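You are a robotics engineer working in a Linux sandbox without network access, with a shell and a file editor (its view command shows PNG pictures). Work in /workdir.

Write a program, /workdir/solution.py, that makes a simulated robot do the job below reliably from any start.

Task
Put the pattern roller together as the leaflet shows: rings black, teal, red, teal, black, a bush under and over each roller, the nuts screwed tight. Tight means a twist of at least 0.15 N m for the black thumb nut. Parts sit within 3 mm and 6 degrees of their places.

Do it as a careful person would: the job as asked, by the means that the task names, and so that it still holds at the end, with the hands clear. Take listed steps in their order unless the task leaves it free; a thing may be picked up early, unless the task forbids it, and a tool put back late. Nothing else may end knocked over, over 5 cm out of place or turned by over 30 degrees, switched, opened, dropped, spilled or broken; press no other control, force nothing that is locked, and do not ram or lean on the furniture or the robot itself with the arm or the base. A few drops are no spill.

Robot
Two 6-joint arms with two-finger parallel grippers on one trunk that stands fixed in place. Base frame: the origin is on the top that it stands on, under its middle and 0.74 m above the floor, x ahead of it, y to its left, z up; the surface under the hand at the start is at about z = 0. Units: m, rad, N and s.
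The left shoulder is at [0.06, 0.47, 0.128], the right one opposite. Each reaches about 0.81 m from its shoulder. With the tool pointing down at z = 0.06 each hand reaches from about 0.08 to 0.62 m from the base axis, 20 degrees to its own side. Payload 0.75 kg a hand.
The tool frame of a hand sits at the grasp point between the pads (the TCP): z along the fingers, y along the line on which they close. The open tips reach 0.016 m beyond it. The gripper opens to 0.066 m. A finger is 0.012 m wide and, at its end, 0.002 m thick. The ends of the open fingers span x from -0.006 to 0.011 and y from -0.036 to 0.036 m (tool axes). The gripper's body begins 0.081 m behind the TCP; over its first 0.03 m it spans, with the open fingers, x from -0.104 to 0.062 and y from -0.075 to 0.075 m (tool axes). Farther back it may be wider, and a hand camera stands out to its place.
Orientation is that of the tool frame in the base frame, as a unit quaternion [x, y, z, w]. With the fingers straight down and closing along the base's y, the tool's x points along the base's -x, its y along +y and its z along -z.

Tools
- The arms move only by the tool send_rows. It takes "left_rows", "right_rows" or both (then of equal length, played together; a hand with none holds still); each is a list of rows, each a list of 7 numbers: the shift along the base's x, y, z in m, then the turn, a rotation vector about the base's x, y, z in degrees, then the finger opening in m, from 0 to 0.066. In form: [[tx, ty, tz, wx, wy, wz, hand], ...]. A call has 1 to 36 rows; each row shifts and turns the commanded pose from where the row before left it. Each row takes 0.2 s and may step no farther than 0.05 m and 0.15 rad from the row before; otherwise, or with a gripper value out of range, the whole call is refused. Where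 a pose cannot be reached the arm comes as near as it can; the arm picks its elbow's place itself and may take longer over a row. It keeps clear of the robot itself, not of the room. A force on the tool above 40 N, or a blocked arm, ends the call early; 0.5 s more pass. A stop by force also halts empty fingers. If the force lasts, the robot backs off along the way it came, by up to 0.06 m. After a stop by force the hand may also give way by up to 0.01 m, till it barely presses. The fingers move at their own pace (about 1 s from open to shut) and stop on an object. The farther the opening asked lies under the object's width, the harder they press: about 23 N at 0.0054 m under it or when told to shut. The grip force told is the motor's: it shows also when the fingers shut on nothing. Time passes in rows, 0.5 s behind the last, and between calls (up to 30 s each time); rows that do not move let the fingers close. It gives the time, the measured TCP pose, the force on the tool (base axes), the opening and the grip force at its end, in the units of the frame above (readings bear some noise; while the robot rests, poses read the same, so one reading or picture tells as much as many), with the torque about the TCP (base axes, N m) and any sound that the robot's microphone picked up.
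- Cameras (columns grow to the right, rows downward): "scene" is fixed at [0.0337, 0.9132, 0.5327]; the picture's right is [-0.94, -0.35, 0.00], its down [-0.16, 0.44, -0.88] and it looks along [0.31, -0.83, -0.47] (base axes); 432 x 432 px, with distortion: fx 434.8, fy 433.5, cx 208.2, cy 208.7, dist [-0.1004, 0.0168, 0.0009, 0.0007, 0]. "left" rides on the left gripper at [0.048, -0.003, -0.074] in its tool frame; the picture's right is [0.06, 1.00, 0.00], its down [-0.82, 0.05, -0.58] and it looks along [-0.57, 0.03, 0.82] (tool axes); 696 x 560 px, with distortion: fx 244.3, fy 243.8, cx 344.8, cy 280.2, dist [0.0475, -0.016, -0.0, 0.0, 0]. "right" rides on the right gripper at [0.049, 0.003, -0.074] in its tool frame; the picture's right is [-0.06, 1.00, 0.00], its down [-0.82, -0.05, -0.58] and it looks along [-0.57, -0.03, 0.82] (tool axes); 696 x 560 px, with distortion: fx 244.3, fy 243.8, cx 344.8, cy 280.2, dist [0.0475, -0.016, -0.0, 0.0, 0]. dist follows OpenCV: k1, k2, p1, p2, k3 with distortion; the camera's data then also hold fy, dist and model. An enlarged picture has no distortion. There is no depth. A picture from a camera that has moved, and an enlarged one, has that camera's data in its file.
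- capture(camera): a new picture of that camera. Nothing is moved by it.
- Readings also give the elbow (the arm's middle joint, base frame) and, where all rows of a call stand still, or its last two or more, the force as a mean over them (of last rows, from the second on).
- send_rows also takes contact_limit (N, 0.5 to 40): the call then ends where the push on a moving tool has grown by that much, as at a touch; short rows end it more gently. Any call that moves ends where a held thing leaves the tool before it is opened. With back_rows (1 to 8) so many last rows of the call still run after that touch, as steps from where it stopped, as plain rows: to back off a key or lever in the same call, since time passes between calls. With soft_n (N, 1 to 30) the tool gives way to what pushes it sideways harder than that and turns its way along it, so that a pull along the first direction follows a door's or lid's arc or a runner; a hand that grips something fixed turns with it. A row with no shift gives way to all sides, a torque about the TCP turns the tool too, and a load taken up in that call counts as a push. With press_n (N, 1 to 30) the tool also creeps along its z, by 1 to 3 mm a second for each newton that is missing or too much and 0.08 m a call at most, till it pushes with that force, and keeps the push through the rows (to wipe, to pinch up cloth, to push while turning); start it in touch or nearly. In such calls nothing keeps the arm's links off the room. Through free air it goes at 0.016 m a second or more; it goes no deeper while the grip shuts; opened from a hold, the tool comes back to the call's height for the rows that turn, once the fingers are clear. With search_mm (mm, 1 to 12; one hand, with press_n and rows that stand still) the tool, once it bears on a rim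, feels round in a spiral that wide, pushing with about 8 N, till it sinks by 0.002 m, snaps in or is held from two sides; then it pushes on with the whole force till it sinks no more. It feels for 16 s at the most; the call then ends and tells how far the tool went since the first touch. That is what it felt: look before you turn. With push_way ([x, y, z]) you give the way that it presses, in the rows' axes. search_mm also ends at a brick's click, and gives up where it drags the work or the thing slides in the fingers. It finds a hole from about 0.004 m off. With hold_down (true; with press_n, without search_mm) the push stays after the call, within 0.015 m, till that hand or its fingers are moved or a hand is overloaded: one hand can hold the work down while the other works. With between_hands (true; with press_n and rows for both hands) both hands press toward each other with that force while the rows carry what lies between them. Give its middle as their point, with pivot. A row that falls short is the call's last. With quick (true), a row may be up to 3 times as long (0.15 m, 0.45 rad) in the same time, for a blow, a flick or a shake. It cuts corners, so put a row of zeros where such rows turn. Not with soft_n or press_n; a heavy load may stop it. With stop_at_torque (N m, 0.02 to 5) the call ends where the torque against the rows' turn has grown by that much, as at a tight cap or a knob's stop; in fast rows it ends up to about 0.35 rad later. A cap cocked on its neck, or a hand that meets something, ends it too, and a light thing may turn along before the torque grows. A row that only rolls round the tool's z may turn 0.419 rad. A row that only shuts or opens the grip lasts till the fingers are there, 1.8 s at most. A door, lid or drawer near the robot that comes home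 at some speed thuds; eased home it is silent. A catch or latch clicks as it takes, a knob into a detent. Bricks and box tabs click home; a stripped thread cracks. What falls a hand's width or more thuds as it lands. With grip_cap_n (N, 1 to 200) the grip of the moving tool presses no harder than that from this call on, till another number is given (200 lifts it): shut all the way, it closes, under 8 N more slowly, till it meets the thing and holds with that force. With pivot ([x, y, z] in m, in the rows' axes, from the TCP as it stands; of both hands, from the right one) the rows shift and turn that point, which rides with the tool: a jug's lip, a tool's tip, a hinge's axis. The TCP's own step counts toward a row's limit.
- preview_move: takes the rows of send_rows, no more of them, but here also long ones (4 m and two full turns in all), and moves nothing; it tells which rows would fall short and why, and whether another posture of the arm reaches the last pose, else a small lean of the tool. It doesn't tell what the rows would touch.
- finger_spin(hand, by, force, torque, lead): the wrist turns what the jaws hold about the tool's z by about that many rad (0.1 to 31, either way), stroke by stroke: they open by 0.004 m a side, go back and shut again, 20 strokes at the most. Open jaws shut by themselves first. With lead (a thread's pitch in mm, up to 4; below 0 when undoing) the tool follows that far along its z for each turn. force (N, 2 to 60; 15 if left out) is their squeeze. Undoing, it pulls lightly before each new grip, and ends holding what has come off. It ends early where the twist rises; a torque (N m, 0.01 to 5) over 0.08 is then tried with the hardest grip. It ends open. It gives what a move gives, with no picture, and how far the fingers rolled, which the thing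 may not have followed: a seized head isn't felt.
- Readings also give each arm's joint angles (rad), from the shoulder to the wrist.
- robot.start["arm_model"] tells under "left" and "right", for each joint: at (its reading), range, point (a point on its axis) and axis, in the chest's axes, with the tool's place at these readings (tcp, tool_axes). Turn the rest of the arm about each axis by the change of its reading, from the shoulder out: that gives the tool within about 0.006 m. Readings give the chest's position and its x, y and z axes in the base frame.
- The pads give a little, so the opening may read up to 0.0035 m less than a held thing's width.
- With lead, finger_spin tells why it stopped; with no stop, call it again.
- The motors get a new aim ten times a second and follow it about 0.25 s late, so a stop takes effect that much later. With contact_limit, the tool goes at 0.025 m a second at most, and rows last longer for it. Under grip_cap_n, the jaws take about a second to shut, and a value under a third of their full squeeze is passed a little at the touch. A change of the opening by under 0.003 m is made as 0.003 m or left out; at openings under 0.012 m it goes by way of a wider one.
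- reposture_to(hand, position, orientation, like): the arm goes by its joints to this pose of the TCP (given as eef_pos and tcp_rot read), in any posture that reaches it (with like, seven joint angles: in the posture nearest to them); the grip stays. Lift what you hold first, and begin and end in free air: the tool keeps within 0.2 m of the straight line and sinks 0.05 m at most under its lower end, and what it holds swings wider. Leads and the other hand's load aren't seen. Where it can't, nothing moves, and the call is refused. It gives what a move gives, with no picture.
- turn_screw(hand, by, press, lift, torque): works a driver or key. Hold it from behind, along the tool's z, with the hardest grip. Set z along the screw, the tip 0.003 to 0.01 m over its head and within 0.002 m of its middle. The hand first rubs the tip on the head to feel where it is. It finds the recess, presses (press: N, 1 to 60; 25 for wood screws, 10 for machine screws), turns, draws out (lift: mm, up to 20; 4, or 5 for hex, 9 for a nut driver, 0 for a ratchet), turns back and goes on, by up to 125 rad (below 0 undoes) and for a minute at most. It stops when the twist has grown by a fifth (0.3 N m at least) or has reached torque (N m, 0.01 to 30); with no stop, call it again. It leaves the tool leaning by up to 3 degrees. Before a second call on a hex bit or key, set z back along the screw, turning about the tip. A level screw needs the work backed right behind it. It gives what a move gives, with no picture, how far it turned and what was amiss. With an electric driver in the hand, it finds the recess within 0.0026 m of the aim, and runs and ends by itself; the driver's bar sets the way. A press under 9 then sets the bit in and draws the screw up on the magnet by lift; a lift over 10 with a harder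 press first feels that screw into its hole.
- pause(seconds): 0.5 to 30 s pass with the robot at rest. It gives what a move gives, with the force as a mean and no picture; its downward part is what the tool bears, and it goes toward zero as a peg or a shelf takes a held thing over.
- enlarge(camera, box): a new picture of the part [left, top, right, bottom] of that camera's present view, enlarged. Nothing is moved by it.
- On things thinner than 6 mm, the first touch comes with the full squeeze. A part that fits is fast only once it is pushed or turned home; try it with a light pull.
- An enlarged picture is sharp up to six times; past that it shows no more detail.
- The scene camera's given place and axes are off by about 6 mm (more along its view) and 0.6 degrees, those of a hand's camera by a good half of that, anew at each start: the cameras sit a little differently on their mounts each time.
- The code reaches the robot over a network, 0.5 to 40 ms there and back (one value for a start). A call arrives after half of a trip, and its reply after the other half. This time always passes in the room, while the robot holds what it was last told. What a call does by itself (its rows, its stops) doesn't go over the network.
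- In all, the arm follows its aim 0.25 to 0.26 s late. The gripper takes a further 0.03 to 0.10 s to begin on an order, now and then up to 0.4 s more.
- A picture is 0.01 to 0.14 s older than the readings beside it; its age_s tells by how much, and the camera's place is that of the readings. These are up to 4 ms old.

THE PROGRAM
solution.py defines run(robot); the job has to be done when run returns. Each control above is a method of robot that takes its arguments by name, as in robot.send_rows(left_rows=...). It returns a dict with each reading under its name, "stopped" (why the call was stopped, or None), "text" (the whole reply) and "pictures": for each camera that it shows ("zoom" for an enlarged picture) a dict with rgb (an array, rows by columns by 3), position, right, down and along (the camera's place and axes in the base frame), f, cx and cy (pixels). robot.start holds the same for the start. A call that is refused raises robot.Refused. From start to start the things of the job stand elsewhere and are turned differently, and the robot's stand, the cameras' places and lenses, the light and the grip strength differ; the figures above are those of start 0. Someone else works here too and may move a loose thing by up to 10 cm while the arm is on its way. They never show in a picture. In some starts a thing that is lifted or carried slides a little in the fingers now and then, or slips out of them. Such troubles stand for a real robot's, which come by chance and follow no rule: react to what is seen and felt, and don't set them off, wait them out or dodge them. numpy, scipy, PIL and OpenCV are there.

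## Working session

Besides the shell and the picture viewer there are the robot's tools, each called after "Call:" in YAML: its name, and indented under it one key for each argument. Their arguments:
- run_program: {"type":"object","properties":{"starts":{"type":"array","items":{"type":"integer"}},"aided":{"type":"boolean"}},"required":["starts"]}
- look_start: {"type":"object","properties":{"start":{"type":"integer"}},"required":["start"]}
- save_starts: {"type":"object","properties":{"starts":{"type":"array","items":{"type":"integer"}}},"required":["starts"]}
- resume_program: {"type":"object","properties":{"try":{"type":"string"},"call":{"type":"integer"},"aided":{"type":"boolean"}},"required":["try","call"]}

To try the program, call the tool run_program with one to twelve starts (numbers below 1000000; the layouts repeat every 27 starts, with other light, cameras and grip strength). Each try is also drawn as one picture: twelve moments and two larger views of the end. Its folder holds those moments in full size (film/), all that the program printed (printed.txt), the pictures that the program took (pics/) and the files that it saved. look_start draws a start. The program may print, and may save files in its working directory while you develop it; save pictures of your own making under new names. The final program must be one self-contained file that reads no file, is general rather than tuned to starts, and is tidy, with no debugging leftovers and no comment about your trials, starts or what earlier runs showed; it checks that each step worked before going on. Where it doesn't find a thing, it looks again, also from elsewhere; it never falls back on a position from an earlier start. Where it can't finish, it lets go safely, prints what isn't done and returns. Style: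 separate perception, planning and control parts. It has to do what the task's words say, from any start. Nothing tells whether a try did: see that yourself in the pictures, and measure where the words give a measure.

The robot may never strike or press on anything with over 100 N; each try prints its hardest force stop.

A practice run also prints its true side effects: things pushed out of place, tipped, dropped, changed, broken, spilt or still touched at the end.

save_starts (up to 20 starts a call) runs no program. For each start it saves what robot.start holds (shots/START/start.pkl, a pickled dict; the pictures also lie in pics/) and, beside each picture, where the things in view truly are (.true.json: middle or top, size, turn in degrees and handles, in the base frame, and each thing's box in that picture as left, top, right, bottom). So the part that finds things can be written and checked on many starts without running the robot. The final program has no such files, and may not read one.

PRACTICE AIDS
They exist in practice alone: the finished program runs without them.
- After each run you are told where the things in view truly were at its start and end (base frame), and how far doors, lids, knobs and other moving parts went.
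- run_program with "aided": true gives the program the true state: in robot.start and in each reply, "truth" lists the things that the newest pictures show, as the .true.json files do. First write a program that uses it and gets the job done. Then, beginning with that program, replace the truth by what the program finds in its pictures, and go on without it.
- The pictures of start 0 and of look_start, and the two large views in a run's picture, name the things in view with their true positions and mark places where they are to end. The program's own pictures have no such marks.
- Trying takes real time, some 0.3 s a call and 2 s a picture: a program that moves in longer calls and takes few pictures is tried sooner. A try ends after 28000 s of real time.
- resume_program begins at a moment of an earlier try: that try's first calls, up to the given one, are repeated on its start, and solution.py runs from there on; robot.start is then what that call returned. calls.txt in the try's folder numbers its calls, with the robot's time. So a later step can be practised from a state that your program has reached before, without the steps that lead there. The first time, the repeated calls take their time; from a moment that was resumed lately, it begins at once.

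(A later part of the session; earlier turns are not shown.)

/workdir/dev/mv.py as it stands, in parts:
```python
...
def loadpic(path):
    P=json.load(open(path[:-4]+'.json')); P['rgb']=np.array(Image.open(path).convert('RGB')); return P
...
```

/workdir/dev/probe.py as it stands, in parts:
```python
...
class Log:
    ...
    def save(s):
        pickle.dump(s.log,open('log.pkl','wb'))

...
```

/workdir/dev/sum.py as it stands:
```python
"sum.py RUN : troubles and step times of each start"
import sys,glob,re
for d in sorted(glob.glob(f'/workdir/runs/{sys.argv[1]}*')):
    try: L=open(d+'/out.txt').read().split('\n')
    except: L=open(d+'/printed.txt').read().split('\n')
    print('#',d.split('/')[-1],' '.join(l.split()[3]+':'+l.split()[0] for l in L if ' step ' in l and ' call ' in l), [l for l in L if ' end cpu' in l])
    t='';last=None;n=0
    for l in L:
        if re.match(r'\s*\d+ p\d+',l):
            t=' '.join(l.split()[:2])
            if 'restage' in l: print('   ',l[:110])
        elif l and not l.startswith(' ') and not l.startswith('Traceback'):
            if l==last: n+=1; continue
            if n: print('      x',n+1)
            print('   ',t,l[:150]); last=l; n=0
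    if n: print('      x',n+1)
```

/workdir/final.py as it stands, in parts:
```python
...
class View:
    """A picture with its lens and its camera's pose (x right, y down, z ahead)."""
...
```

```bash
cd /workdir && python dev/sum.py 029; tail -12 runs/029_start136/out.txt
```

```text
# 029_start136  ['  23 p4 end cpu 1']
     lab.Trouble: the bench with the cage wasn't found
# 029_start138 0:88 1:152 2:189 3:248 4:288 5:339 6:372 7:404 8:451 9:499 10:557 11:595 12:648 13:795 14:981 ['1373 p223 end cpu 64']
    807 p121 thumb nut, end rod: the thumb nut isn't where it was
     816 p125 restage right (0, 0.0) True [-120.  -40.   24.] 0.060 [-0.2  0.  -1. ]
    998 p145 thumb nut, middle rod: the thumb nut isn't where it was
    1194 p210 restage right (0, 0.0) True [-120.  -40.   24.] 0.34 [-0.6  0.  -0.8]
      x 10
# 029_start139 0:93 1:190 2:408 3:462 4:499 5:554 6:643 [' 749 p183 end cpu 64']
    143 p26 white bush, end rod: the white bush isn't where it was
    190 p39 white bush, middle rod: the white bush isn't where it was
      x 6
    421 p109 black ring, end rod: the left arm was held up: out of reach
    566 p135 teal ring, end rod: the fingers missed the teal ring
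    566 p135 teal ring, end rod: the teal ring isn't where it was
    627 p142 teal ring, end rod: the teal ring didn't go on
    655 p150 black ring, end rod: the left arm was held up: out of reach
      x 12
    742 p183 lab.Trouble: the black ring isn't on the end rod
# 029_start142 0:88 1:181 2:230 3:272 4:319 5:527 6:559 7:588 8:631 9:665 10:701 11:748 12:791 13:932 14:1121 ['1362 p172 end cpu 65']
    136 p22 white bush, end rod: the fingers missed the white bush
    391 p58 red ring, end rod: the red ring didn't go on
      x 2
    791 p118 thumb nut, square post: the thumb nut isn't where it was
     942 p132 restage right (0, 0.0) True [-120.  -40.   24.] 0.070 [-0.2  0.  -1. ]
    1136 p149 restage right (90, 0.0) False [ 120.  -280.    25.8] 0.99 [-0.9  0.   0.3]
    1173 p157 restage right (0, 0.0) True [-120.  -40.   24.] 0.36 [-0.6  0.  -0.8]
# 029_start143 0:85 1:153 2:195 3:250 4:296 5:359 6:396 7:436 8:490 9:526 [' 612 p108 end cpu 111']
    537 p86 white bush, middle rod: the white bush can't be gripped where it lies
      x 12
    603 p108 lab.Trouble: the white bush isn't on the middle rod
# 029_start144 0:82 1:157 2:196 3:236 4:309 5:378 6:418 7:462 8:506 9:537 10:566 11:618 12:656 13:799 14:993 ['1206 p149 end cpu 60']
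    82 p19 white bush, end rod: the white bush isn't where it was
     810 p117 restage right (0, 0.0) True [-120.  -40.   24.] 0.060 [-0.2  0.  -1. ]
    1008 p134 restage right (0, 0.0) True [-120.  -40.   24.] 0.060 [-0.2  0.  -1. ]
    1178 p146 thumb nut, middle rod: the left wrist was held up: stopped in row 1 (left hand): the held thing left the tool; the commanded pose is now the measured 
# 029_start148 0:83 1:146 2:180 3:211 4:250 5:287 6:317 7:345 8:380 9:408 10:439 11:483 12:516 13:718 14:896 ['1105 p163 end cpu 60']
    689 p112 thumb nut, square post: the right wrist was held up: stopped in row 1 (right hand): the held thing left the tool; the commanded pose is now the measur
     727 p121 restage right (0, 0.0) True [-120.  -40.   24.] 0.060 [-0.2  0.  -1. ]
     908 p142 restage right (90, 0.0) False [ 140.  -320.    25.8] 1.74 [0.6 0.  0.8]
     938 p150 restage right (0, 0.0) True [-120.  -40.   24.] 0.53 [-0.8  0.  -0.6]
# 029_start150 0:83 1:164 2:200 3:246 4:292 5:364 6:428 7:471 8:544 9:577 10:621 11:671 12:705 13:907 14:1083 ['1274 p157 end cpu 55']
    372 p56 teal ring, end rod: the teal ring isn't where it was
      x 2
    516 p77 foam roller, middle rod: the left arm was held up: stopped in row 9 (left hand): the force on the tool passed its limit at 46 N (the readings are from
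    752 p116 thumb nut, square post: the thumb nut isn't on its stud
    1096 p142 restage right (0, 0.0) True [-120.  -40.   24.] 0.060 [-0.2  0.  -1. ]
# 029_start155 0:91 1:171 2:221 3:264 4:306 5:366 6:424 7:455 8:504 9:554 10:591 11:647 12:701 13:887 14:1099 ['1297 p157 end cpu 57']
    600 p91 handle, square post: the handle isn't where it was
    863 p114 thumb nut, square post: the right wrist was held up: stopped in row 1 (right hand): the held thing left the tool; the commanded pose is now the measur
     898 p123 restage right (0, 0.0) True [-120.  -40.   24.] 0.18 [ 0.2  0.  -1. ]
    1112 p142 restage right (0, 0.0) True [-120.  -40.   24.] 0.070 [ 0.  0. -1.]
# 029_start159 0:87 1:157 2:207 3:248 4:293 5:332 6:373 7:404 8:450 9:480 10:527 11:569 12:611 13:802 14:1007 ['1220 p158 end cpu 56']
    341 p57 teal ring, end rod: the teal ring isn't where it was
     810 p122 restage right (0, 0.0) True [-120.  -40.   24.] 0.070 [-0.2  0.  -1. ]
    1019 p143 restage right (0, 0.0) True [-120.  -40.   24.] 0.070 [ 0.  0. -1.]
      x 2
  File "/workdir/dev/lab.py", line 68, in run
    try: f(job)
         ~^^^^^
  File "solution.py", line 4, in main
    job.get_bearings(); mapped(job)
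    ~~~~~~~~~~~~~~~~^^
  File "/workdir/src/60_job.py", line 80, in get_bearings
    own = self.find_bench_with(hand)
  File "/workdir/src/60_job.py", line 109, in find_bench_with
    raise Trouble("the bench with the cage wasn't found")
lab.Trouble: the bench with the cage wasn't found
  23 p4 end cpu 1
```

View /workdir/runs/029_start142/film.png

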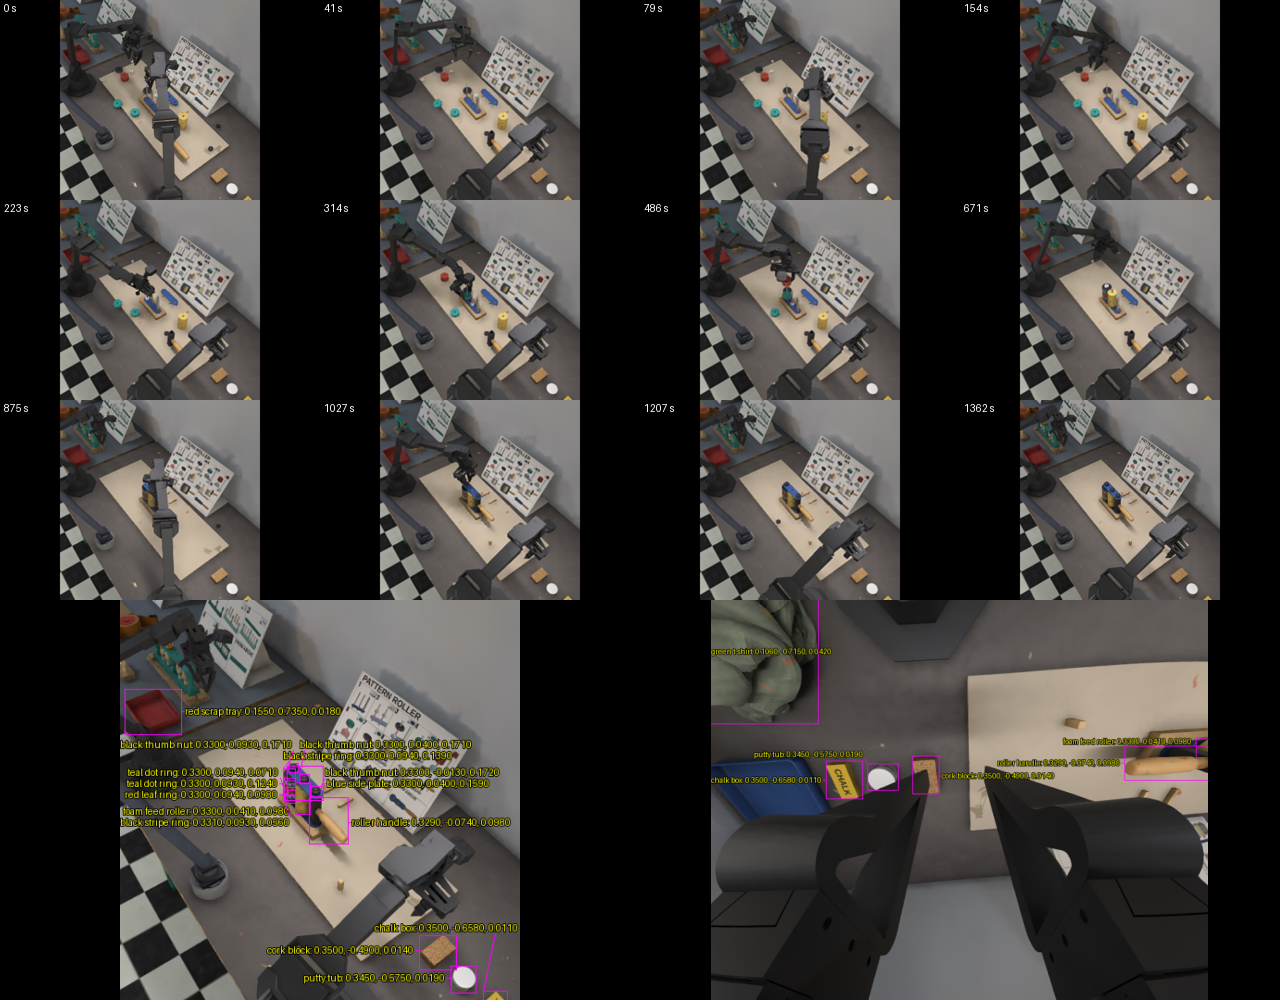

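```bash
cd /workdir && ls runs/029_start136/pics; cat dev/mont.py; cat dev/mv.py; python - <<'EOF'
from PIL import Image
import glob
fs=sorted(glob.glob('/workdir/runs/029_start136/pics/*left*.png'))+sorted(glob.glob('/workdir/runs/029_start136/pics/*left*.jpg'))
im=Image.new('RGB',(696*3//2,560))
for i,f in enumerate(fs[:6]): im.paste(Image.open(f).resize((348,280)),(348*(i%3),280*(i//3)))
im.save('/workdir/pics/m.png')
EOF
```

```text
000_left.json
000_left.png
000_right.json
000_right.png
000_scene.json
000_scene.png
007_left.json
007_left.png
010_left.json
010_left.png
012_left.json
012_left.png
015_left.json
015_left.png
import sys,glob
from PIL import Image, ImageDraw
def mont(files,out,cols=2,scale=1.0,gain=1.0):
    ims=[Image.open(f).convert('RGB') for f in files]
    w=int(max(i.width for i in ims)*scale); h=int(max(i.height for i in ims)*scale)
    W=Image.new('RGB',(w*cols,h*((len(ims)+cols-1)//cols)))
    for k,(m,f) in enumerate(zip(ims,files)):
        if gain!=1: m=m.point(lambda v:int(255*(v/255)**(1/gain)))
        m=m.resize((int(m.width*scale),int(m.height*scale)),Image.LANCZOS); ImageDraw.Draw(m).text((3,3),f.split('/')[-1],fill=(255,255,0))
        W.paste(m,((k%cols)*w,(k//cols)*h))
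    W.save(out)
if __name__=='__main__':
    run=glob.glob(f'/workdir/runs/{sys.argv[1]}*')[0]
    fs=[glob.glob(f'{run}/pics/{int(i):03d}_*.png')[0] for i in sys.argv[2].split(',')]
    mont(fs,'/workdir/pics/m.png',int(sys.argv[3]) if len(sys.argv)>3 else 2,float(sys.argv[4]) if len(sys.argv)>4 else 1,float(sys.argv[5]) if len(sys.argv)>5 else 1)
"mv.py RUN idx,idx cols scale gain : montage of the program's pictures with the best fits drawn"
import sys; sys.path.insert(0,'/workdir/dev')
from lab import *
from mont import mont
def loadpic(path):
    P=json.load(open(path[:-4]+'.json')); P['rgb']=np.array(Image.open(path).convert('RGB')); return P
def files_of(run): return [f for f in sorted(glob.glob(run+'/pics/*.png'),key=lambda f:int(os.path.basename(f).split('_')[0])) if not os.path.basename(f).startswith('000_')]
def getview(run,n,V):
    v=View(loadpic(files_of(run)[-len(V):][n-1])); d=V[n]; v.T=d['T']; v.q=d['q']; v.opening=d['opening']; Fingers(v.opening).mask(v,v.T@inverse(d['mount'])); v.info=d; return v
if __name__=='__main__':
    run=sorted(glob.glob(f'/workdir/runs/{sys.argv[1]}*'))[0]; V,F=pickle.load(open(run+'/views.pkl','rb')); fs=[]; os.makedirs('/tmp/o',exist_ok=True)
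    for n in map(int,sys.argv[2].split(',')):
        v=getview(run,abs(n),V); img=(255*(v.rgb/255)**.7).astype(np.uint8)
        for key,(sc,c,T,T0) in F.get(n,{}).items():
            img=draw(v,SHAPES[key[0]],v.T@T,img); u=np.clip(v.project(apply(v.T@T,[0,0,0])),20,(640,540)).astype(int); cv2.putText(img,'%s %.2f'%(key[0][:3],sc),tuple(map(int,u)),0,.55,(0,255,255),2)
        fs.append(f'/tmp/o/p{n}.png'); Image.fromarray(img).save(fs[-1])
    mont(fs,'/workdir/pics/m.png',int(sys.argv[3]) if len(sys.argv)>3 else 3,float(sys.argv[4]) if len(sys.argv)>4 else .7,float(sys.argv[5]) if len(sys.argv)>5 else 1)
```

```bash
cd /workdir && python dev/mont.py 029_start136 7,10,12,15 2 0.8
```

```text
(no output)
```

View /workdir/pics/m.png

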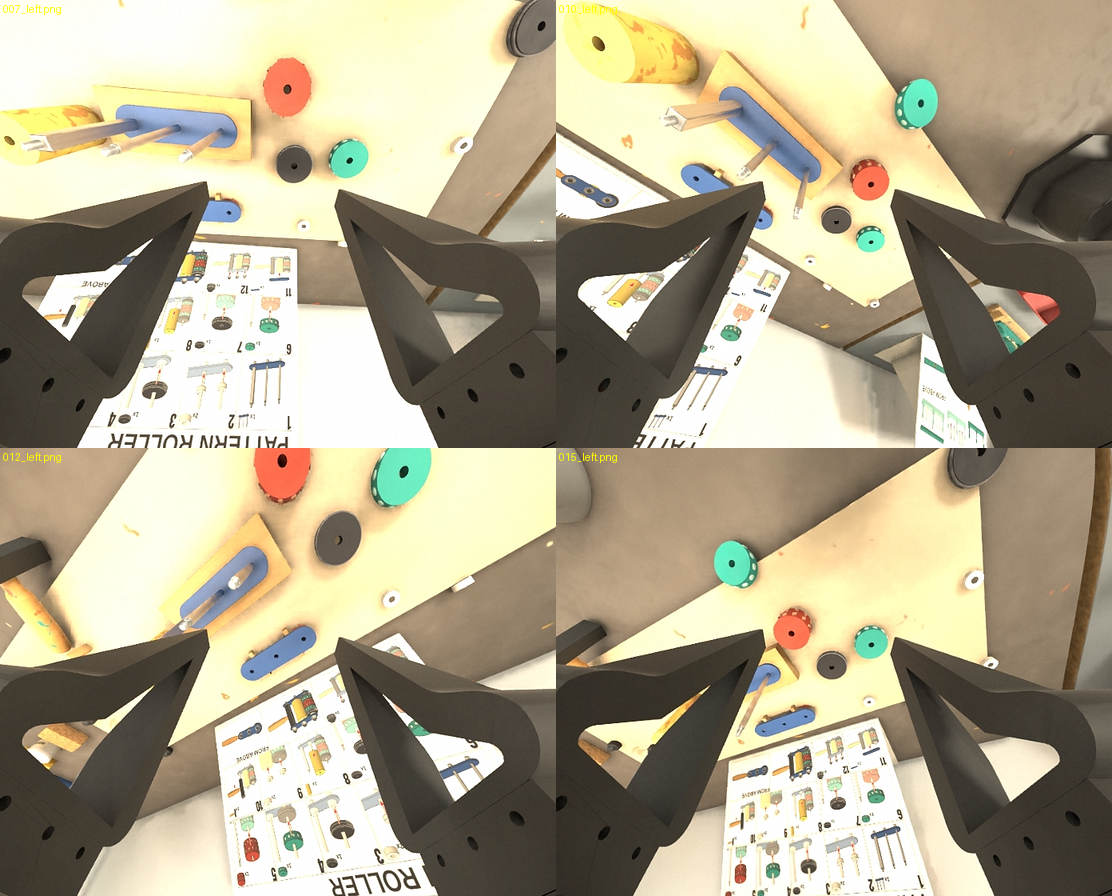

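```bash
cd /workdir && cat > /tmp/a.py <<'EOF'
import sys; sys.path.insert(0,'/workdir/dev')
from mv import *
P=loadpic('/workdir/runs/029_start136/pics/007_left.png'); v=View(P)
for name,(u,w) in dict(board=(150,40),board2=(480,120),plate=(255,160),jig=(290,128),red=(360,90),teal=(435,185),black=(365,190),bush=(580,173),foam=(20,150),table=(680,200)).items():
    c=v.log[w-1:w+2,u-1:u+2].mean((0,1)); print(name,v.rgb[w,u],np.round(c@BLUE,2),np.round(hue(c),2).tolist())
import glob
for d in sorted(glob.glob('/workdir/runs/029*')):
    for s in ('left','right'):
        im=np.array(Image.open(d+f'/pics/000_{s}.png').convert('RGB')); print(d[-3:],s,np.percentile(im[:250,:,1],(50,90,99)),end=' | ')
    print()
EOF
python /tmp/a.py; sed -n 1,120p runs/029_start139/out.txt | cut -c1-170
```

```text
board [255 255 254] -0.0 [0.0, -0.0]
board2 [254 253 223] -0.12 [0.0, -0.11999999731779099]
plate [150 168 203] 0.29 [-0.10999999940395355, 0.18000000715255737]
jig [255 255 150] -0.5 [0.0, -0.49000000953674316]
red [253 128  92] -0.92 [0.6399999856948853, -0.2800000011920929]
teal [105 234 191] 0.54 [-0.7300000190734863, -0.1899999976158142]
black [84 77 69] -0.17 [0.07000000029802322, -0.10000000149011612]
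bush [255 255 243] -0.08 [0.019999999552965164, -0.05999999865889549]
foam [252 252 131] -0.57 [-0.0, -0.5699999928474426]
table [123  91  52] -0.72 [0.27000001072883606, -0.44999998807907104]
136 left [235. 255. 255.] | 136 right [141. 169. 181.] | 
138 left [115. 151. 164.] | 138 right [109. 144. 154.] | 
139 left [252. 255. 255.] | 139 right [138. 174. 188.] | 
142 left [120. 159. 182.] | 142 right [132. 177. 193.] | 
143 left [122. 169. 190.] | 143 right [118. 157. 173.] | 
144 left [125. 174. 182.] | 144 right [ 99. 192. 209.] | 
148 left [119. 151. 156.] | 148 right [ 80. 158. 170.] | 
150 left [125. 161. 172.] | 150 right [124. 146. 153.] | 
155 left [132. 161. 170.] | 155 right [127. 173. 186.] | 
159 left [104. 139. 151.] | 159 right [115. 151. 162.] | 
   foam roller (37,-178,63 t0 m0.86)
   red ring (-13,257,31 t1 m0.65)
   teal ring (-134,252,22 t0 m0.72) (-136,122,22 t1 m0.72)
   side plate (126,-0,27 t3 m0.81)
   handle (-65,-257,73 t2 m0.81)
   black ring (114,156,19 t2 m0.74) (-118,371,22 t1 m0.73)
   white bush 
   thumb nut (-2,-249,25 t4 m0.93) (64,-466,11 t5 m0.80) (227,-420,11 t133 m0.62)
  93 p20 == white bush end rod
  93 p20 step 0 call 47 cpu 33
 135 p25 examine white bush [(0.81, 0), (0.81, 1), (0.15, 88), (0.15, 86), (0.15, 86)] [ 27.9 365.3  19.9]
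 135 p25 plan left 0.35 [-0.6  0.  -0.8] 0.035 0.022
 143 p26 before 0.27 259 [-1.  -0.7  0.5] [ 1.  -0.3  0.2]
white bush, end rod: the white bush isn't where it was
 146 p28 examine white bush [(0.47, 1), (0.46, 1), (0.13, 89), (0.13, 89), (0.09, 78)] [ 27.1 364.6  20.2]
 150 p30 examine white bush [(0.51, 1), (0.51, 1), (0.13, 85), (0.12, 89), (0.12, 89)] [ 28.1 364.7  19.8]
 150 p30 plan left 0.34 [-0.6  0.  -0.8] 0.035 0.022
 155 p31 before 0.42 259 [-0.4 -1.2  0.4] [ 0.4 -0.2 -0.4]
 158 p31 at part [-0.   0.1  0.1]
 159 p31 grip 20.70 26.50
 160 p32 held 0.57 197 [0.4 0.2 0.3] [-0.4 -0.9  0.3]
 165 p34 held 0.56 245 [ 0.2  0.  -0.5] [-0.2  0.   0.2]
 165 p34 cage 0.56 153 [-0.3 -0.3 -0.8] [-0.3  0.1  0.2]
 168 p34 settled 0.18 [ 0.1  0.1 -0.1]
 170 p34 down [0.2 0.1 0.7] [0.4, -2.0, 5.0]
 171 p34 down [0.5 0.7 2.5] [2.0, -1.8, 4.8]
 174 p34 seat 2.13 [0.5 0.8 2.1] [1.3, -2.6, 4.9] 0.000
 179 p34 left [ 1.   1.4 -0.7]
 179 p35 seated 0.090 45 [-0.1  0.1 -0. ] [-0. -0. -0.]
 185 p37 seated 0.30 211 [-0.5  1.2  1.2] [ 0.3 -0.8  0. ]
 190 p39 seated 0.58 174 [-1.1  1.3  1. ] [0.2 0.3 0. ]
 190 p39 == white bush middle rod
 190 p39 step 1 call 93 cpu 37
white bush, middle rod: the white bush isn't where it was
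 242 p53 examine white bush [(0.57, 0), (0.56, 0), (0.14, 73), (0.14, 73), (0.12, 78)] [ 88.  226.7  19.8]
 247 p55 examine white bush [(0.43, 2), (0.43, 2), (0.11, 70), (0.11, 78), (0.1, 77)] [ 88.1 226.4  19.4]
 250 p57 examine white bush [(0.43, 1), (0.43, 1), (0.13, 84), (0.11, 65), (0.08, 77)] [ 87.5 225.3  19.3]
white bush, middle rod: the white bush isn't where it was
white bush, middle rod: the white bush isn't where it was
 303 p71 examine white bush [(0.54, 0), (0.54, 0), (0.14, 73), (0.13, 73), (0.12, 77)] [ 87.9 226.6  19.9]
 308 p73 examine white bush [(0.43, 2), (0.43, 2), (0.11, 69), (0.1, 77), (0.09, 79)] [ 88.2 226.4  19.1]
 310 p75 examine white bush [(0.44, 1), (0.44, 1), (0.17, 89), (0.12, 62), (0.1, 81)] [ 87.9 225.6  19.4]
white bush, middle rod: the white bush isn't where it was
white bush, middle rod: the white bush isn't where it was
 362 p89 examine white bush [(0.58, 0), (0.58, 0), (0.13, 74), (0.13, 74), (0.13, 78)] [ 87.9 226.6  19.9]
 367 p91 examine white bush [(0.48, 2), (0.48, 2), (0.11, 76), (0.11, 70), (0.1, 77)] [ 88.2 226.6  19.2]
 369 p93 examine white bush [(0.42, 2), (0.42, 2), (0.14, 85), (0.11, 61), (0.09, 78)] [ 87.8 225.9  19.5]
white bush, middle rod: the white bush isn't where it was
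 371 p95 examine white bush [(0.73, 0), (0.73, 0), (0.18, 78), (0.16, 83), (0.15, 75)] [120.8 286.7  19.7]
 371 p95 plan left 0.33 [-0.6  0.  -0.8] 0.035 0.022
 376 p96 before 0.41 261 [ 0.  -0.5 -0. ] [0.2 0.1 0.1]
 379 p96 at part [0.2 0.4 0.6]
 380 p96 grip 21.00 25.70
 381 p97 held 0.54 197 [-0.2  0.2  0.7] [-0.  -0.7  0.2]
 385 p99 held 0.67 245 [ 0.3  0.  -0.8] [-0.4 -0.1  0.3]
 385 p99 cage 0.38 127 [-0.1  1.5  2.1] [ 0.2 -0.1  0.1]
 388 p99 settled 0.48 [-0.1  0.   0.1]
 390 p99 down [ 0.2  0.  -0.6] [0.7, -2.2, 5.0]
 392 p99 down [0.8 0.  1. ] [0.5, -2.8, 4.0]
 393 p99 seat 1.60 [ 0.9 -0.1  1.6] [1.5, -2.8, 5.0] 57.71
 397 p99 left [ 0.8  1.5 -2.7]
 397 p100 seated 0.060 26 [ 0.1  0.2 -0.1] [-0. -0. -0.]
 403 p102 seated 0.33 205 [0.2 0.9 1.2] [ 0.1 -0.5 -0. ]
 408 p104 seated 0.77 153 [-0.2  1.   1.3] [ 0.3  0.3 -0. ]
 408 p104 == black ring end rod
 408 p104 step 2 call 233 cpu 51
 414 p106 examine black ring [(0.6, 4), (0.6, 4), (0.05, 84), (0.04, 84), (0.03, 89)] [-117.3  370.5   22. ]
 420 p108 examine black ring [(0.66, 0), (0.66, 0), (0.05, 87), (0.03, 82), (0.03, 87)] [-117.7  371.1   21.8]
 420 p108 plan left 0.23 [-0.5  0.  -0.9] 0.066 0.022
 421 p109 before 0.76 542 [-0.2  0.1 -0.2] [-0.1  0.  -1.4]
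black ring, end rod: the left arm was held up: out of reach
 430 p111 examine black ring [(0.65, 0), (0.5, 1), (0.07, 90), (0.04, 81), (0.03, 89)] [113.3 156.4  21.9]
 435 p113 examine black ring [(0.69, 0), (0.59, 0), (0.12, 71), (0.04, 88), (0.04, 90)] [114.3 156.8  21.9]
 435 p113 plan left 0.23 [-0.5  0.  -0.9] 0.066 0.022
 437 p114 before 0.78 534 [-0.5 -0.2 -0.9] [ 0.   0.1 -2.5]
 441 p114 at part [-0.4 -0.6  0.9]
 443 p114 grip 51.60 25.40
 444 p115 held 0.76 445 [-1.   0.3  1.5] [-0.2 -1.2 -0.5]
 447 p117 held 0.72 455 [ 0.1 -0.  -0.1] [-0.1 -0.1 -0.2]
 447 p117 cage 0.60 140 [-0.6 -0.4  0.4] [ 0.3 -0.2  0.2]
 451 p117 settled 0.19 [ 0.  -0.1 -0. ]
 452 p117 down [-0.2 -0.2  0.4] [1.1, -1.9, 3.9]
 454 p117 down [ 0.3 -0.8  0.9] [1.5, -3.1, 4.7]
 458 p117 seat 3.91 [ 0.3 -0.9 -0.1] [2.3, -3.1, 5.0] 0.000
 462 p117 left [-0.1  0.1 -0.6]
 462 p118 seated 0.65 457 [-0.1  1.6  2.5] [ 0.6 -0.3  0.8]
 462 p118 == teal ring end rod
 462 p118 step 3 call 270 cpu 54
 468 p120 examine teal ring [(0.9, 0), (0.9, 0), (0.9, 0), (0.05, 90), (0.04, 88)] [-135.8  120.7   22.9]
 468 p120 plan left 0.27 [-0.5  0.  -0.9] 0.066 0.030
 470 p121 before 0.91 365 [-0.1 -0.  -0.1] [-0.1  0.   0. ]
 473 p121 at part [-0.7 -0.8 -1. ]
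 475 p121 grip 51.90 25.10
 476 p122 held 0.71 288 [-0.3  0.3  0.9] [ 0.2 -0.8 -0. ]
 480 p124 held 0.61 288 [ 0.  -0.1 -0.2] [ 0.3 -0.  -0.2]
 480 p124 cage 0.68 108 [-0.1 -0.3  0.7] [ 0.2 -0.1  0.3]
 485 p124 settled 0.41 [ 0.3 -0.   0.1]
 486 p124 down [ 1.4 -0.3  4.7] [1.3, -3.3, 4.7]
 491 p124 down [ 0.2 -0.7 -0.4] [9.5, -10.6, 0.8]
 492 p124 down [ 0.4 -1.3  3.3] [2.3, -3.0, 4.6]
 495 p124 seat 2.66 [ 0.6 -1.4  2.7] [0.7, -3.9, 5.4] 0.000
 499 p124 left [ 0.8 -0.1  1. ]
 499 p125 seated 0.70 290 [ 0.2  0.4 -0. ] [ 0.4 -0.3  0. ]
 499 p125 == red ring end rod
 499 p125 step 4 call 295 cpu 56
 504 p127 examine red ring [(0.91, 0), (0.91, 0), (0.05, 89), (0.05, 90), (0.04, 89)] [-12.6 255.9  31.9]
 504 p127 plan left 0.12 [ 0.  0. -1.] 0.066 0.030
 507 p128 before 0.74 353 [0.  0.  0.3] [0.2 0.2 0. ]
 510 p128 at part [ 0.5 -0.3  1.3]
 511 p128 grip 52.20 25.30
 512 p129 held 0.62 281 [-2.4  0.4  2.3] [ 0.2 -2.1 -0.2]
 518 p131 held 0.63 289 [ 0.2  0.  -0.2] [-0.   0.4 -0. ]
 518 p131 cage 0.47 100 [ 0.5 -0.4  0.8] [0.1 0.  0.1]
 521 p131 settled 0.24 [-0.1  0.  -0. ]
 522 p131 down [0.  0.8 7.5] [6.7, -10.3, 7.6]
 526 p131 down [ 0.  -0.2  3.3] [6.6, -11.9, 2.3]
 528 p131 down [-0.3  0.2 11.9] [5.2, -8.3, 11.8]
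 533 p131 down [-0.5  0.2 11.8] [3.4, -8.2, 11.8]
 537 p131 down [-0.4  0.  12. ] [5.7, -8.7, 12.3]
 542 p131 down [-0.9 -0.3 11.7] [5.3, -8.3, 11.8]
```

```bash
cd /workdir && sed -n 121,200p runs/029_start139/out.txt | cut -c1-150 | head -52; python - <<'EOF'
import glob,numpy as np
from PIL import Image
rows=[]
for d in sorted(glob.glob('/workdir/shots/*'))+sorted(glob.glob('/workdir/runs/02[89]*')):
    for s in ('left','right','scene'):
        f=glob.glob(d+f'/pics/*{s}.png')
        im=np.array(Image.open(sorted(f)[0]).convert('RGB')); rows.append((np.percentile(im[:250,:,1],90),d.split('/')[-1],s))
rows.sort(); print(len(rows)); print([(int(a),b,c) for a,b,c in rows[:6]]); print([(int(a),b,c) for a,b,c in rows[-14:]])
EOF
python dev/mv.py 029_start139 25,26,28,55,100,102 3 0.6
```

```text
 547 p131 down [-1.6 -1.7  1.9] [2.7, -4.1, 4.6]
 550 p131 seat 4.27 [-1.4 -1.6  0.8] [1.0, -3.0, 5.5] 0.000
 554 p131 left [-1.9 -0.3  1.7]
 554 p132 seated 0.76 291 [ 0.2 -0.4 -0.3] [ 0. -0.  0.]
 554 p132 == teal ring end rod
 554 p132 step 5 call 328 cpu 57
 559 p134 examine teal ring [(0.92, 1), (0.92, 1), (0.92, 1), (0.92, 1), (0.03, 89)] [-132.8  250.9   22.2]
 559 p134 plan left 0.12 [ 0.  0. -1.] 0.066 0.030
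 561 p135 before 0.78 350 [ 0.3  0.4 -0.3] [ 0.3 -0.3 -0.3]
 564 p135 at part [ 0.7  1.2 -0.3]
 566 p135 grip 0.000 20.50
teal ring, end rod: the fingers missed the teal ring
teal ring, end rod: the teal ring isn't where it was
 572 p138 examine teal ring [(0.78, 0), (0.78, 0), (0.02, 88), (0.02, 89), (0.02, 89)] [-68.4 216.2  22.3]
 572 p138 plan left 0.10 [ 0.  0. -1.] 0.066 0.030
 573 p139 before 0.78 350 [ 0.1 -0.5 -0.3] [ 0.   0.  -0.1]
 576 p139 at part [ 0.9  0.2 -0.2]
 578 p139 grip 51.60 26.20
 579 p140 held 0.61 283 [-2.5  0.4  2.6] [ 0.2 -2.2 -0.2]
 584 p142 held 0.60 312 [0.1 0.  0. ] [-0.2  0.1 -0. ]
 584 p142 cage 0.36 75 [ 0.2 -0.3  0.6] [ 0.1  0.  -0.1]
 587 p142 settled 0.41 [ 0.1 -0.1 -0.2]
 589 p142 down [-0.8  0.8  7. ] [6.9, -9.1, 9.6]
 594 p142 down [0.4 0.5 7.4] [5.9, -11.3, 8.4]
 598 p142 down [ 0.1 -0.4  0.7] [9.3, -12.9, 4.0]
 600 p142 down [ 0.1 -0.3 11.4] [3.5, -4.9, 15.9]
 604 p142 down [ 0.  -0.  11.5] [4.3, -7.7, 15.1]
 609 p142 down [ 0.1 -0.2 11.4] [3.0, -5.4, 15.6]
 614 p142 down [ 0.  -0.2 11.4] [5.2, -5.9, 15.3]
 618 p142 down [ 0.2 -0.4 11.4] [4.4, -5.4, 16.7]
 623 p142 down [-0.1 -0.1 11.6] [4.5, -5.1, 16.3]
 627 p142 down [ 0.  -0.1 11.6] [3.8, -5.6, 17.2]
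teal ring, end rod: the teal ring didn't go on
 631 p144 held 0.78 329 [ 2.2 -0.2 -2.9] [0.1 1.7 0.2]
 631 p144 cage 0.44 80 [ 0.2 -0.3  0.1] [ 0.1  0.  -0.1]
 634 p144 settled 0.37 [-0.1  0.3  0. ]
 636 p144 down [ 0.6  0.6 -1.3] [6.3, -10.9, 2.7]
 638 p144 down [0.2 0.3 1.2] [1.2, -4.5, 4.1]
 640 p144 seat 3.21 [0.2 0.3 0.9] [1.0, -3.9, 5.0] 0.000
 643 p144 left [0.6 1.3 1.3]
 643 p145 seated 0.72 305 [-0.2  0.  -0.4] [-0.2  0.1 -0. ]
 643 p145 == black ring end rod
 643 p145 step 6 call 387 cpu 59
 647 p147 examine black ring [(0.59, 5), (0.58, 5), (0.04, 86), (0.02, 80), (0.01, 86)] [-117.4  370.2   22.2]
 653 p149 examine black ring [(0.65, 0), (0.65, 0), (0.03, 84), (0.03, 83), (0.03, 80)] [-117.6  371.1   22. ]
 653 p149 plan left 0.070 [-0.2  0.  -1. ] 0.066 0.022
 655 p150 before 0.75 556 [-0.3 -0.2 -0.1] [ 0.2 -0.   3.2]
black ring, end rod: the left arm was held up: out of reach
 660 p152 examine black ring [(0.7, 0), (0.7, 0), (0.19, 19), (0.13, 83), (0.13, 88)] [-117.6  371.1   22.1]
 660 p152 plan left 0.070 [-0.2  0.  -1. ] 0.066 0.030
 662 p153 before 0.75 554 [-0.4 -0.1 -0. ] [ 0.3 -0.1 -2. ]
black ring, end rod: the left arm was held up: out of reach
249
[(123, '58', 'right'), (124, '37', 'right'), (127, '17', 'left'), (127, '22', 'right'), (128, '58', 'left'), (130, '41', 'left')]
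[(203, '39', 'scene'), (204, '106', 'scene'), (204, '18', 'scene'), (207, '0', 'right'), (210, '106', 'right'), (212, '79', 'scene'), (214, '7', 'scene'), (214, '79', 'right'), (215, '028_start108', 'right'), (217, '79', 'left'), (255, '029_start136', 'left'), (255, '029_start139', 'left'), (255, '15', 'scene'), (255, '25', 'left')]
```

View /workdir/pics/m.png

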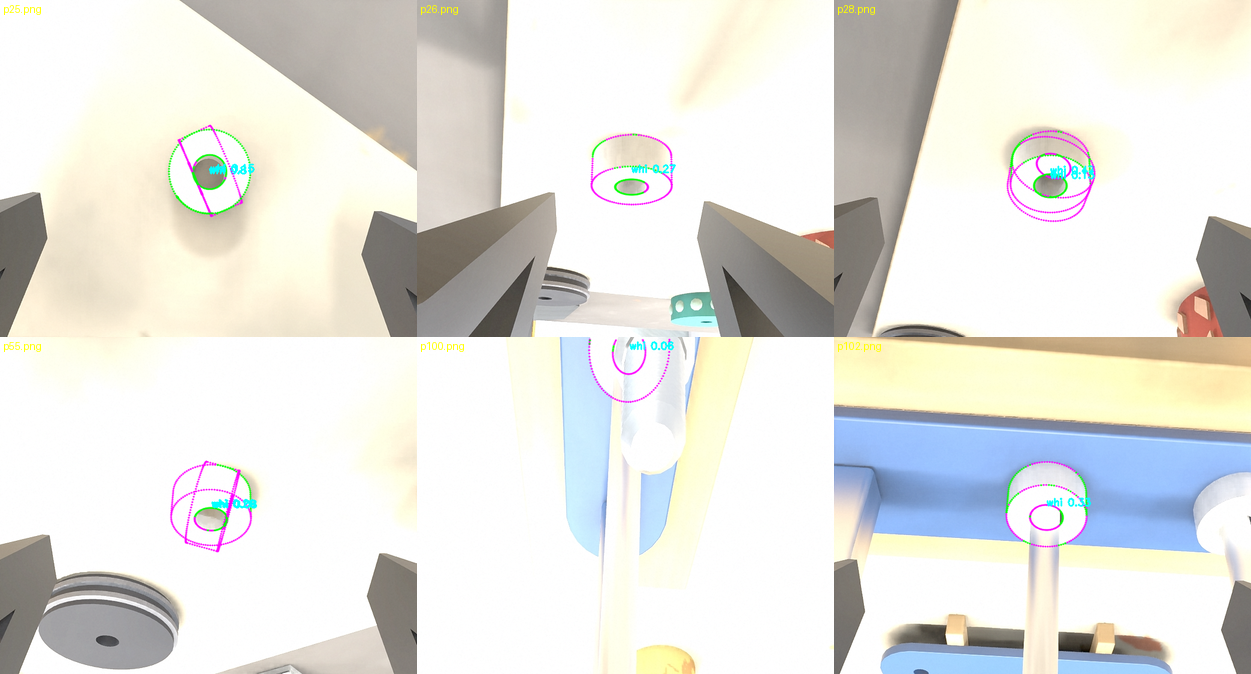

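```bash
cd /workdir && cat dev/calls.py; python - <<'EOF'
import pickle,numpy as np
L=pickle.load(open('/workdir/runs/029_start139/log.pkl','rb'))
n=0
for i,(name,kw,r,p,t) in enumerate(L):
    ks=[k for k in r if 'out of reach' in k]
    if ks and n<2: n+=1; print(i,r['time_s'],r['text'][:900]); print(np.round(kw['left_rows'],4))
EOF
grep -n -B12 -A3 "didn't go on" runs/029_start142/out.txt | cut -c1-140 | grep -v "^.*down" ; python dev/mv.py 029_start139 140,142,144,129 2 0.9
```

```text
import sys; sys.path.insert(0,'/workdir/dev')
from lab import *
def calls(run,t0,t1,side):
    run=glob.glob(f'/workdir/runs/{run}*')[0]
    L=pickle.load(open(f'{run}/log.pkl','rb')); ch=pickle.load(open(f'{run}/state_end.pkl','rb'))['hands'][side]['model'].chain; q0=None
    for e in L:
        r=e[2]
        if e[0]=='send_rows' and t0<r['time_s']<t1 and side+'_rows' in e[1]:
            T=pose(r[side+'_eef_pos'],Rotation.from_quat(r[side+'_tcp_rot']).as_matrix()); q=ch.solve(T)
            if q0 is None: q0=q; T0=T
            rows=np.array(e[1][side+'_rows']); print('%.1f'%r['time_s'],len(rows),'sum',rows[:,:3].sum(0)*1e3,'pos',(T[:3,3]-T0[:3,3])*1e3,'dq',(q-q0)*1e3,'F',r[side+'_wrist_force'],r['stopped'] or '',[k for k in r if 'reach' in k] or '')
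if __name__=='__main__': calls(sys.argv[1],float(sys.argv[2]),float(sys.argv[3]),sys.argv[4])
243 423.9 time_s: 423.9
left_eef_pos: [0.2129, 0.4228, 0.0405]
left_tcp_rot: [0.879, 0.418, -0.217, 0.072]
left_wrist_force: [1.3, 1.6, 3.1]
left_torque: [0.06, 0.16, 0.01]
left_width: 0.0657
left_finger_force: 0.1
left_joint angles: [-0.066, -0.171, 0.0, 2.538, 0.318, 1.157, -2.506]
left_elbow: [0.0672, 0.4711, 0.4342]
left hand out of reach, approached as far as the arm can: row 2 (row 2: the arm would meet the robot's body; short by 0.007 m and 0.0 rad)
right_eef_pos: [0.2478, -0.4415, 0.2799]
right_tcp_rot: [0.005, 1.0, 0.0, 0.002]
right_wrist_force: [0.4, 0.1, -0.5]
right_torque: [0.02, -0.03, 0.0]
right_width: 0.066
right_finger_force: 0.1
right_joint angles: [0.15, -0.543, 0.0, 1.899, 0.0, 1.782, 0.161]
right_elbow: [-0.0429, -0.4859, 0.416]
left joints allow a turn about the tool's z of: [0.524, 0.0]
chest position: [-0.0, 0.0001, 0.1279]
chest axes: [[1.0, 0.0, 0.0], [0.0, 1.0, 0.0], [0.0
[[-0.0027 -0.0027 -0.0065 -0.0268 -0.0092 -0.0525  0.066 ]
 [-0.0027 -0.0027 -0.0064 -0.0275 -0.0084 -0.0529  0.066 ]
 [-0.0028 -0.0027 -0.0064 -0.028  -0.0074 -0.0534  0.066 ]
 [ 0.      0.      0.      0.      0.      0.      0.066 ]]
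397 657.7 time_s: 657.7
left_eef_pos: [0.2134, 0.4142, 0.0527]
left_tcp_rot: [0.948, 0.314, -0.055, 0.011]
left_wrist_force: [2.4, 0.9, 4.3]
left_torque: [0.06, 0.1, 0.07]
left_width: 0.0645
left_finger_force: 0.0
left_joint angles: [0.253, -0.408, 0.0, 2.606, 0.091, 1.026, -2.299]
left_elbow: [-0.0019, 0.486, 0.4271]
left hand out of reach, approached as far as the arm can: row 1 (row 1: the arm would meet the robot's body; short by 0.008 m and 0.0 rad)
right_eef_pos: [0.2477, -0.4419, 0.2799]
right_tcp_rot: [0.006, 1.0, 0.0, 0.003]
right_wrist_force: [-0.2, 0.3, 0.2]
right_torque: [0.0, 0.0, 0.0]
right_width: 0.066
right_finger_force: 0.0
right_joint angles: [0.15, -0.543, 0.0, 1.899, -0.002, 1.782, 0.161]
right_elbow: [-0.0429, -0.4859, 0.416]
left joints allow a turn about the tool's z of: [0.698, 0.0]
chest position: [-0.0, 0.0001, 0.1279]
chest axes: [[1.0, 0.0, 0.0], [0.0, 1.0, 0.0], [0.0, 
[[-0.0012 -0.0007 -0.0073 -0.0402  0.0087 -0.0656  0.0644]
 [-0.0013 -0.0007 -0.0073 -0.0423  0.0101 -0.0656  0.0644]
 [-0.0013 -0.0007 -0.0073 -0.0445  0.0115 -0.0654  0.0644]
 [ 0.      0.      0.      0.      0.      0.      0.0644]]
105:red ring, end rod: the red ring didn't go on
106- 395 p60 held 0.60 286 [-0. -0. -0.] [-0.  -0.3  0. ]
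107- 395 p60 cage 0.69 157 [0.3 0.  0.4] [ 0.1 -0.1 -0.4]
108- 398 p60 settled 0.48 [0.2 0.1 0.1]
--
122:red ring, end rod: the red ring didn't go on
123- 457 p62 held 0.60 288 [ 0.1  0.1 -0.2] [-0.4 -0.1 -0.1]
124- 463 p62 left [-0.3 -0.9  2.5]
125- 465 p64 examine red ring [(0.76, 0), (0.76, 0), (0.11, 89), (0.05, 89), (0.05, 85)] [139.  262.6  32.2]
```

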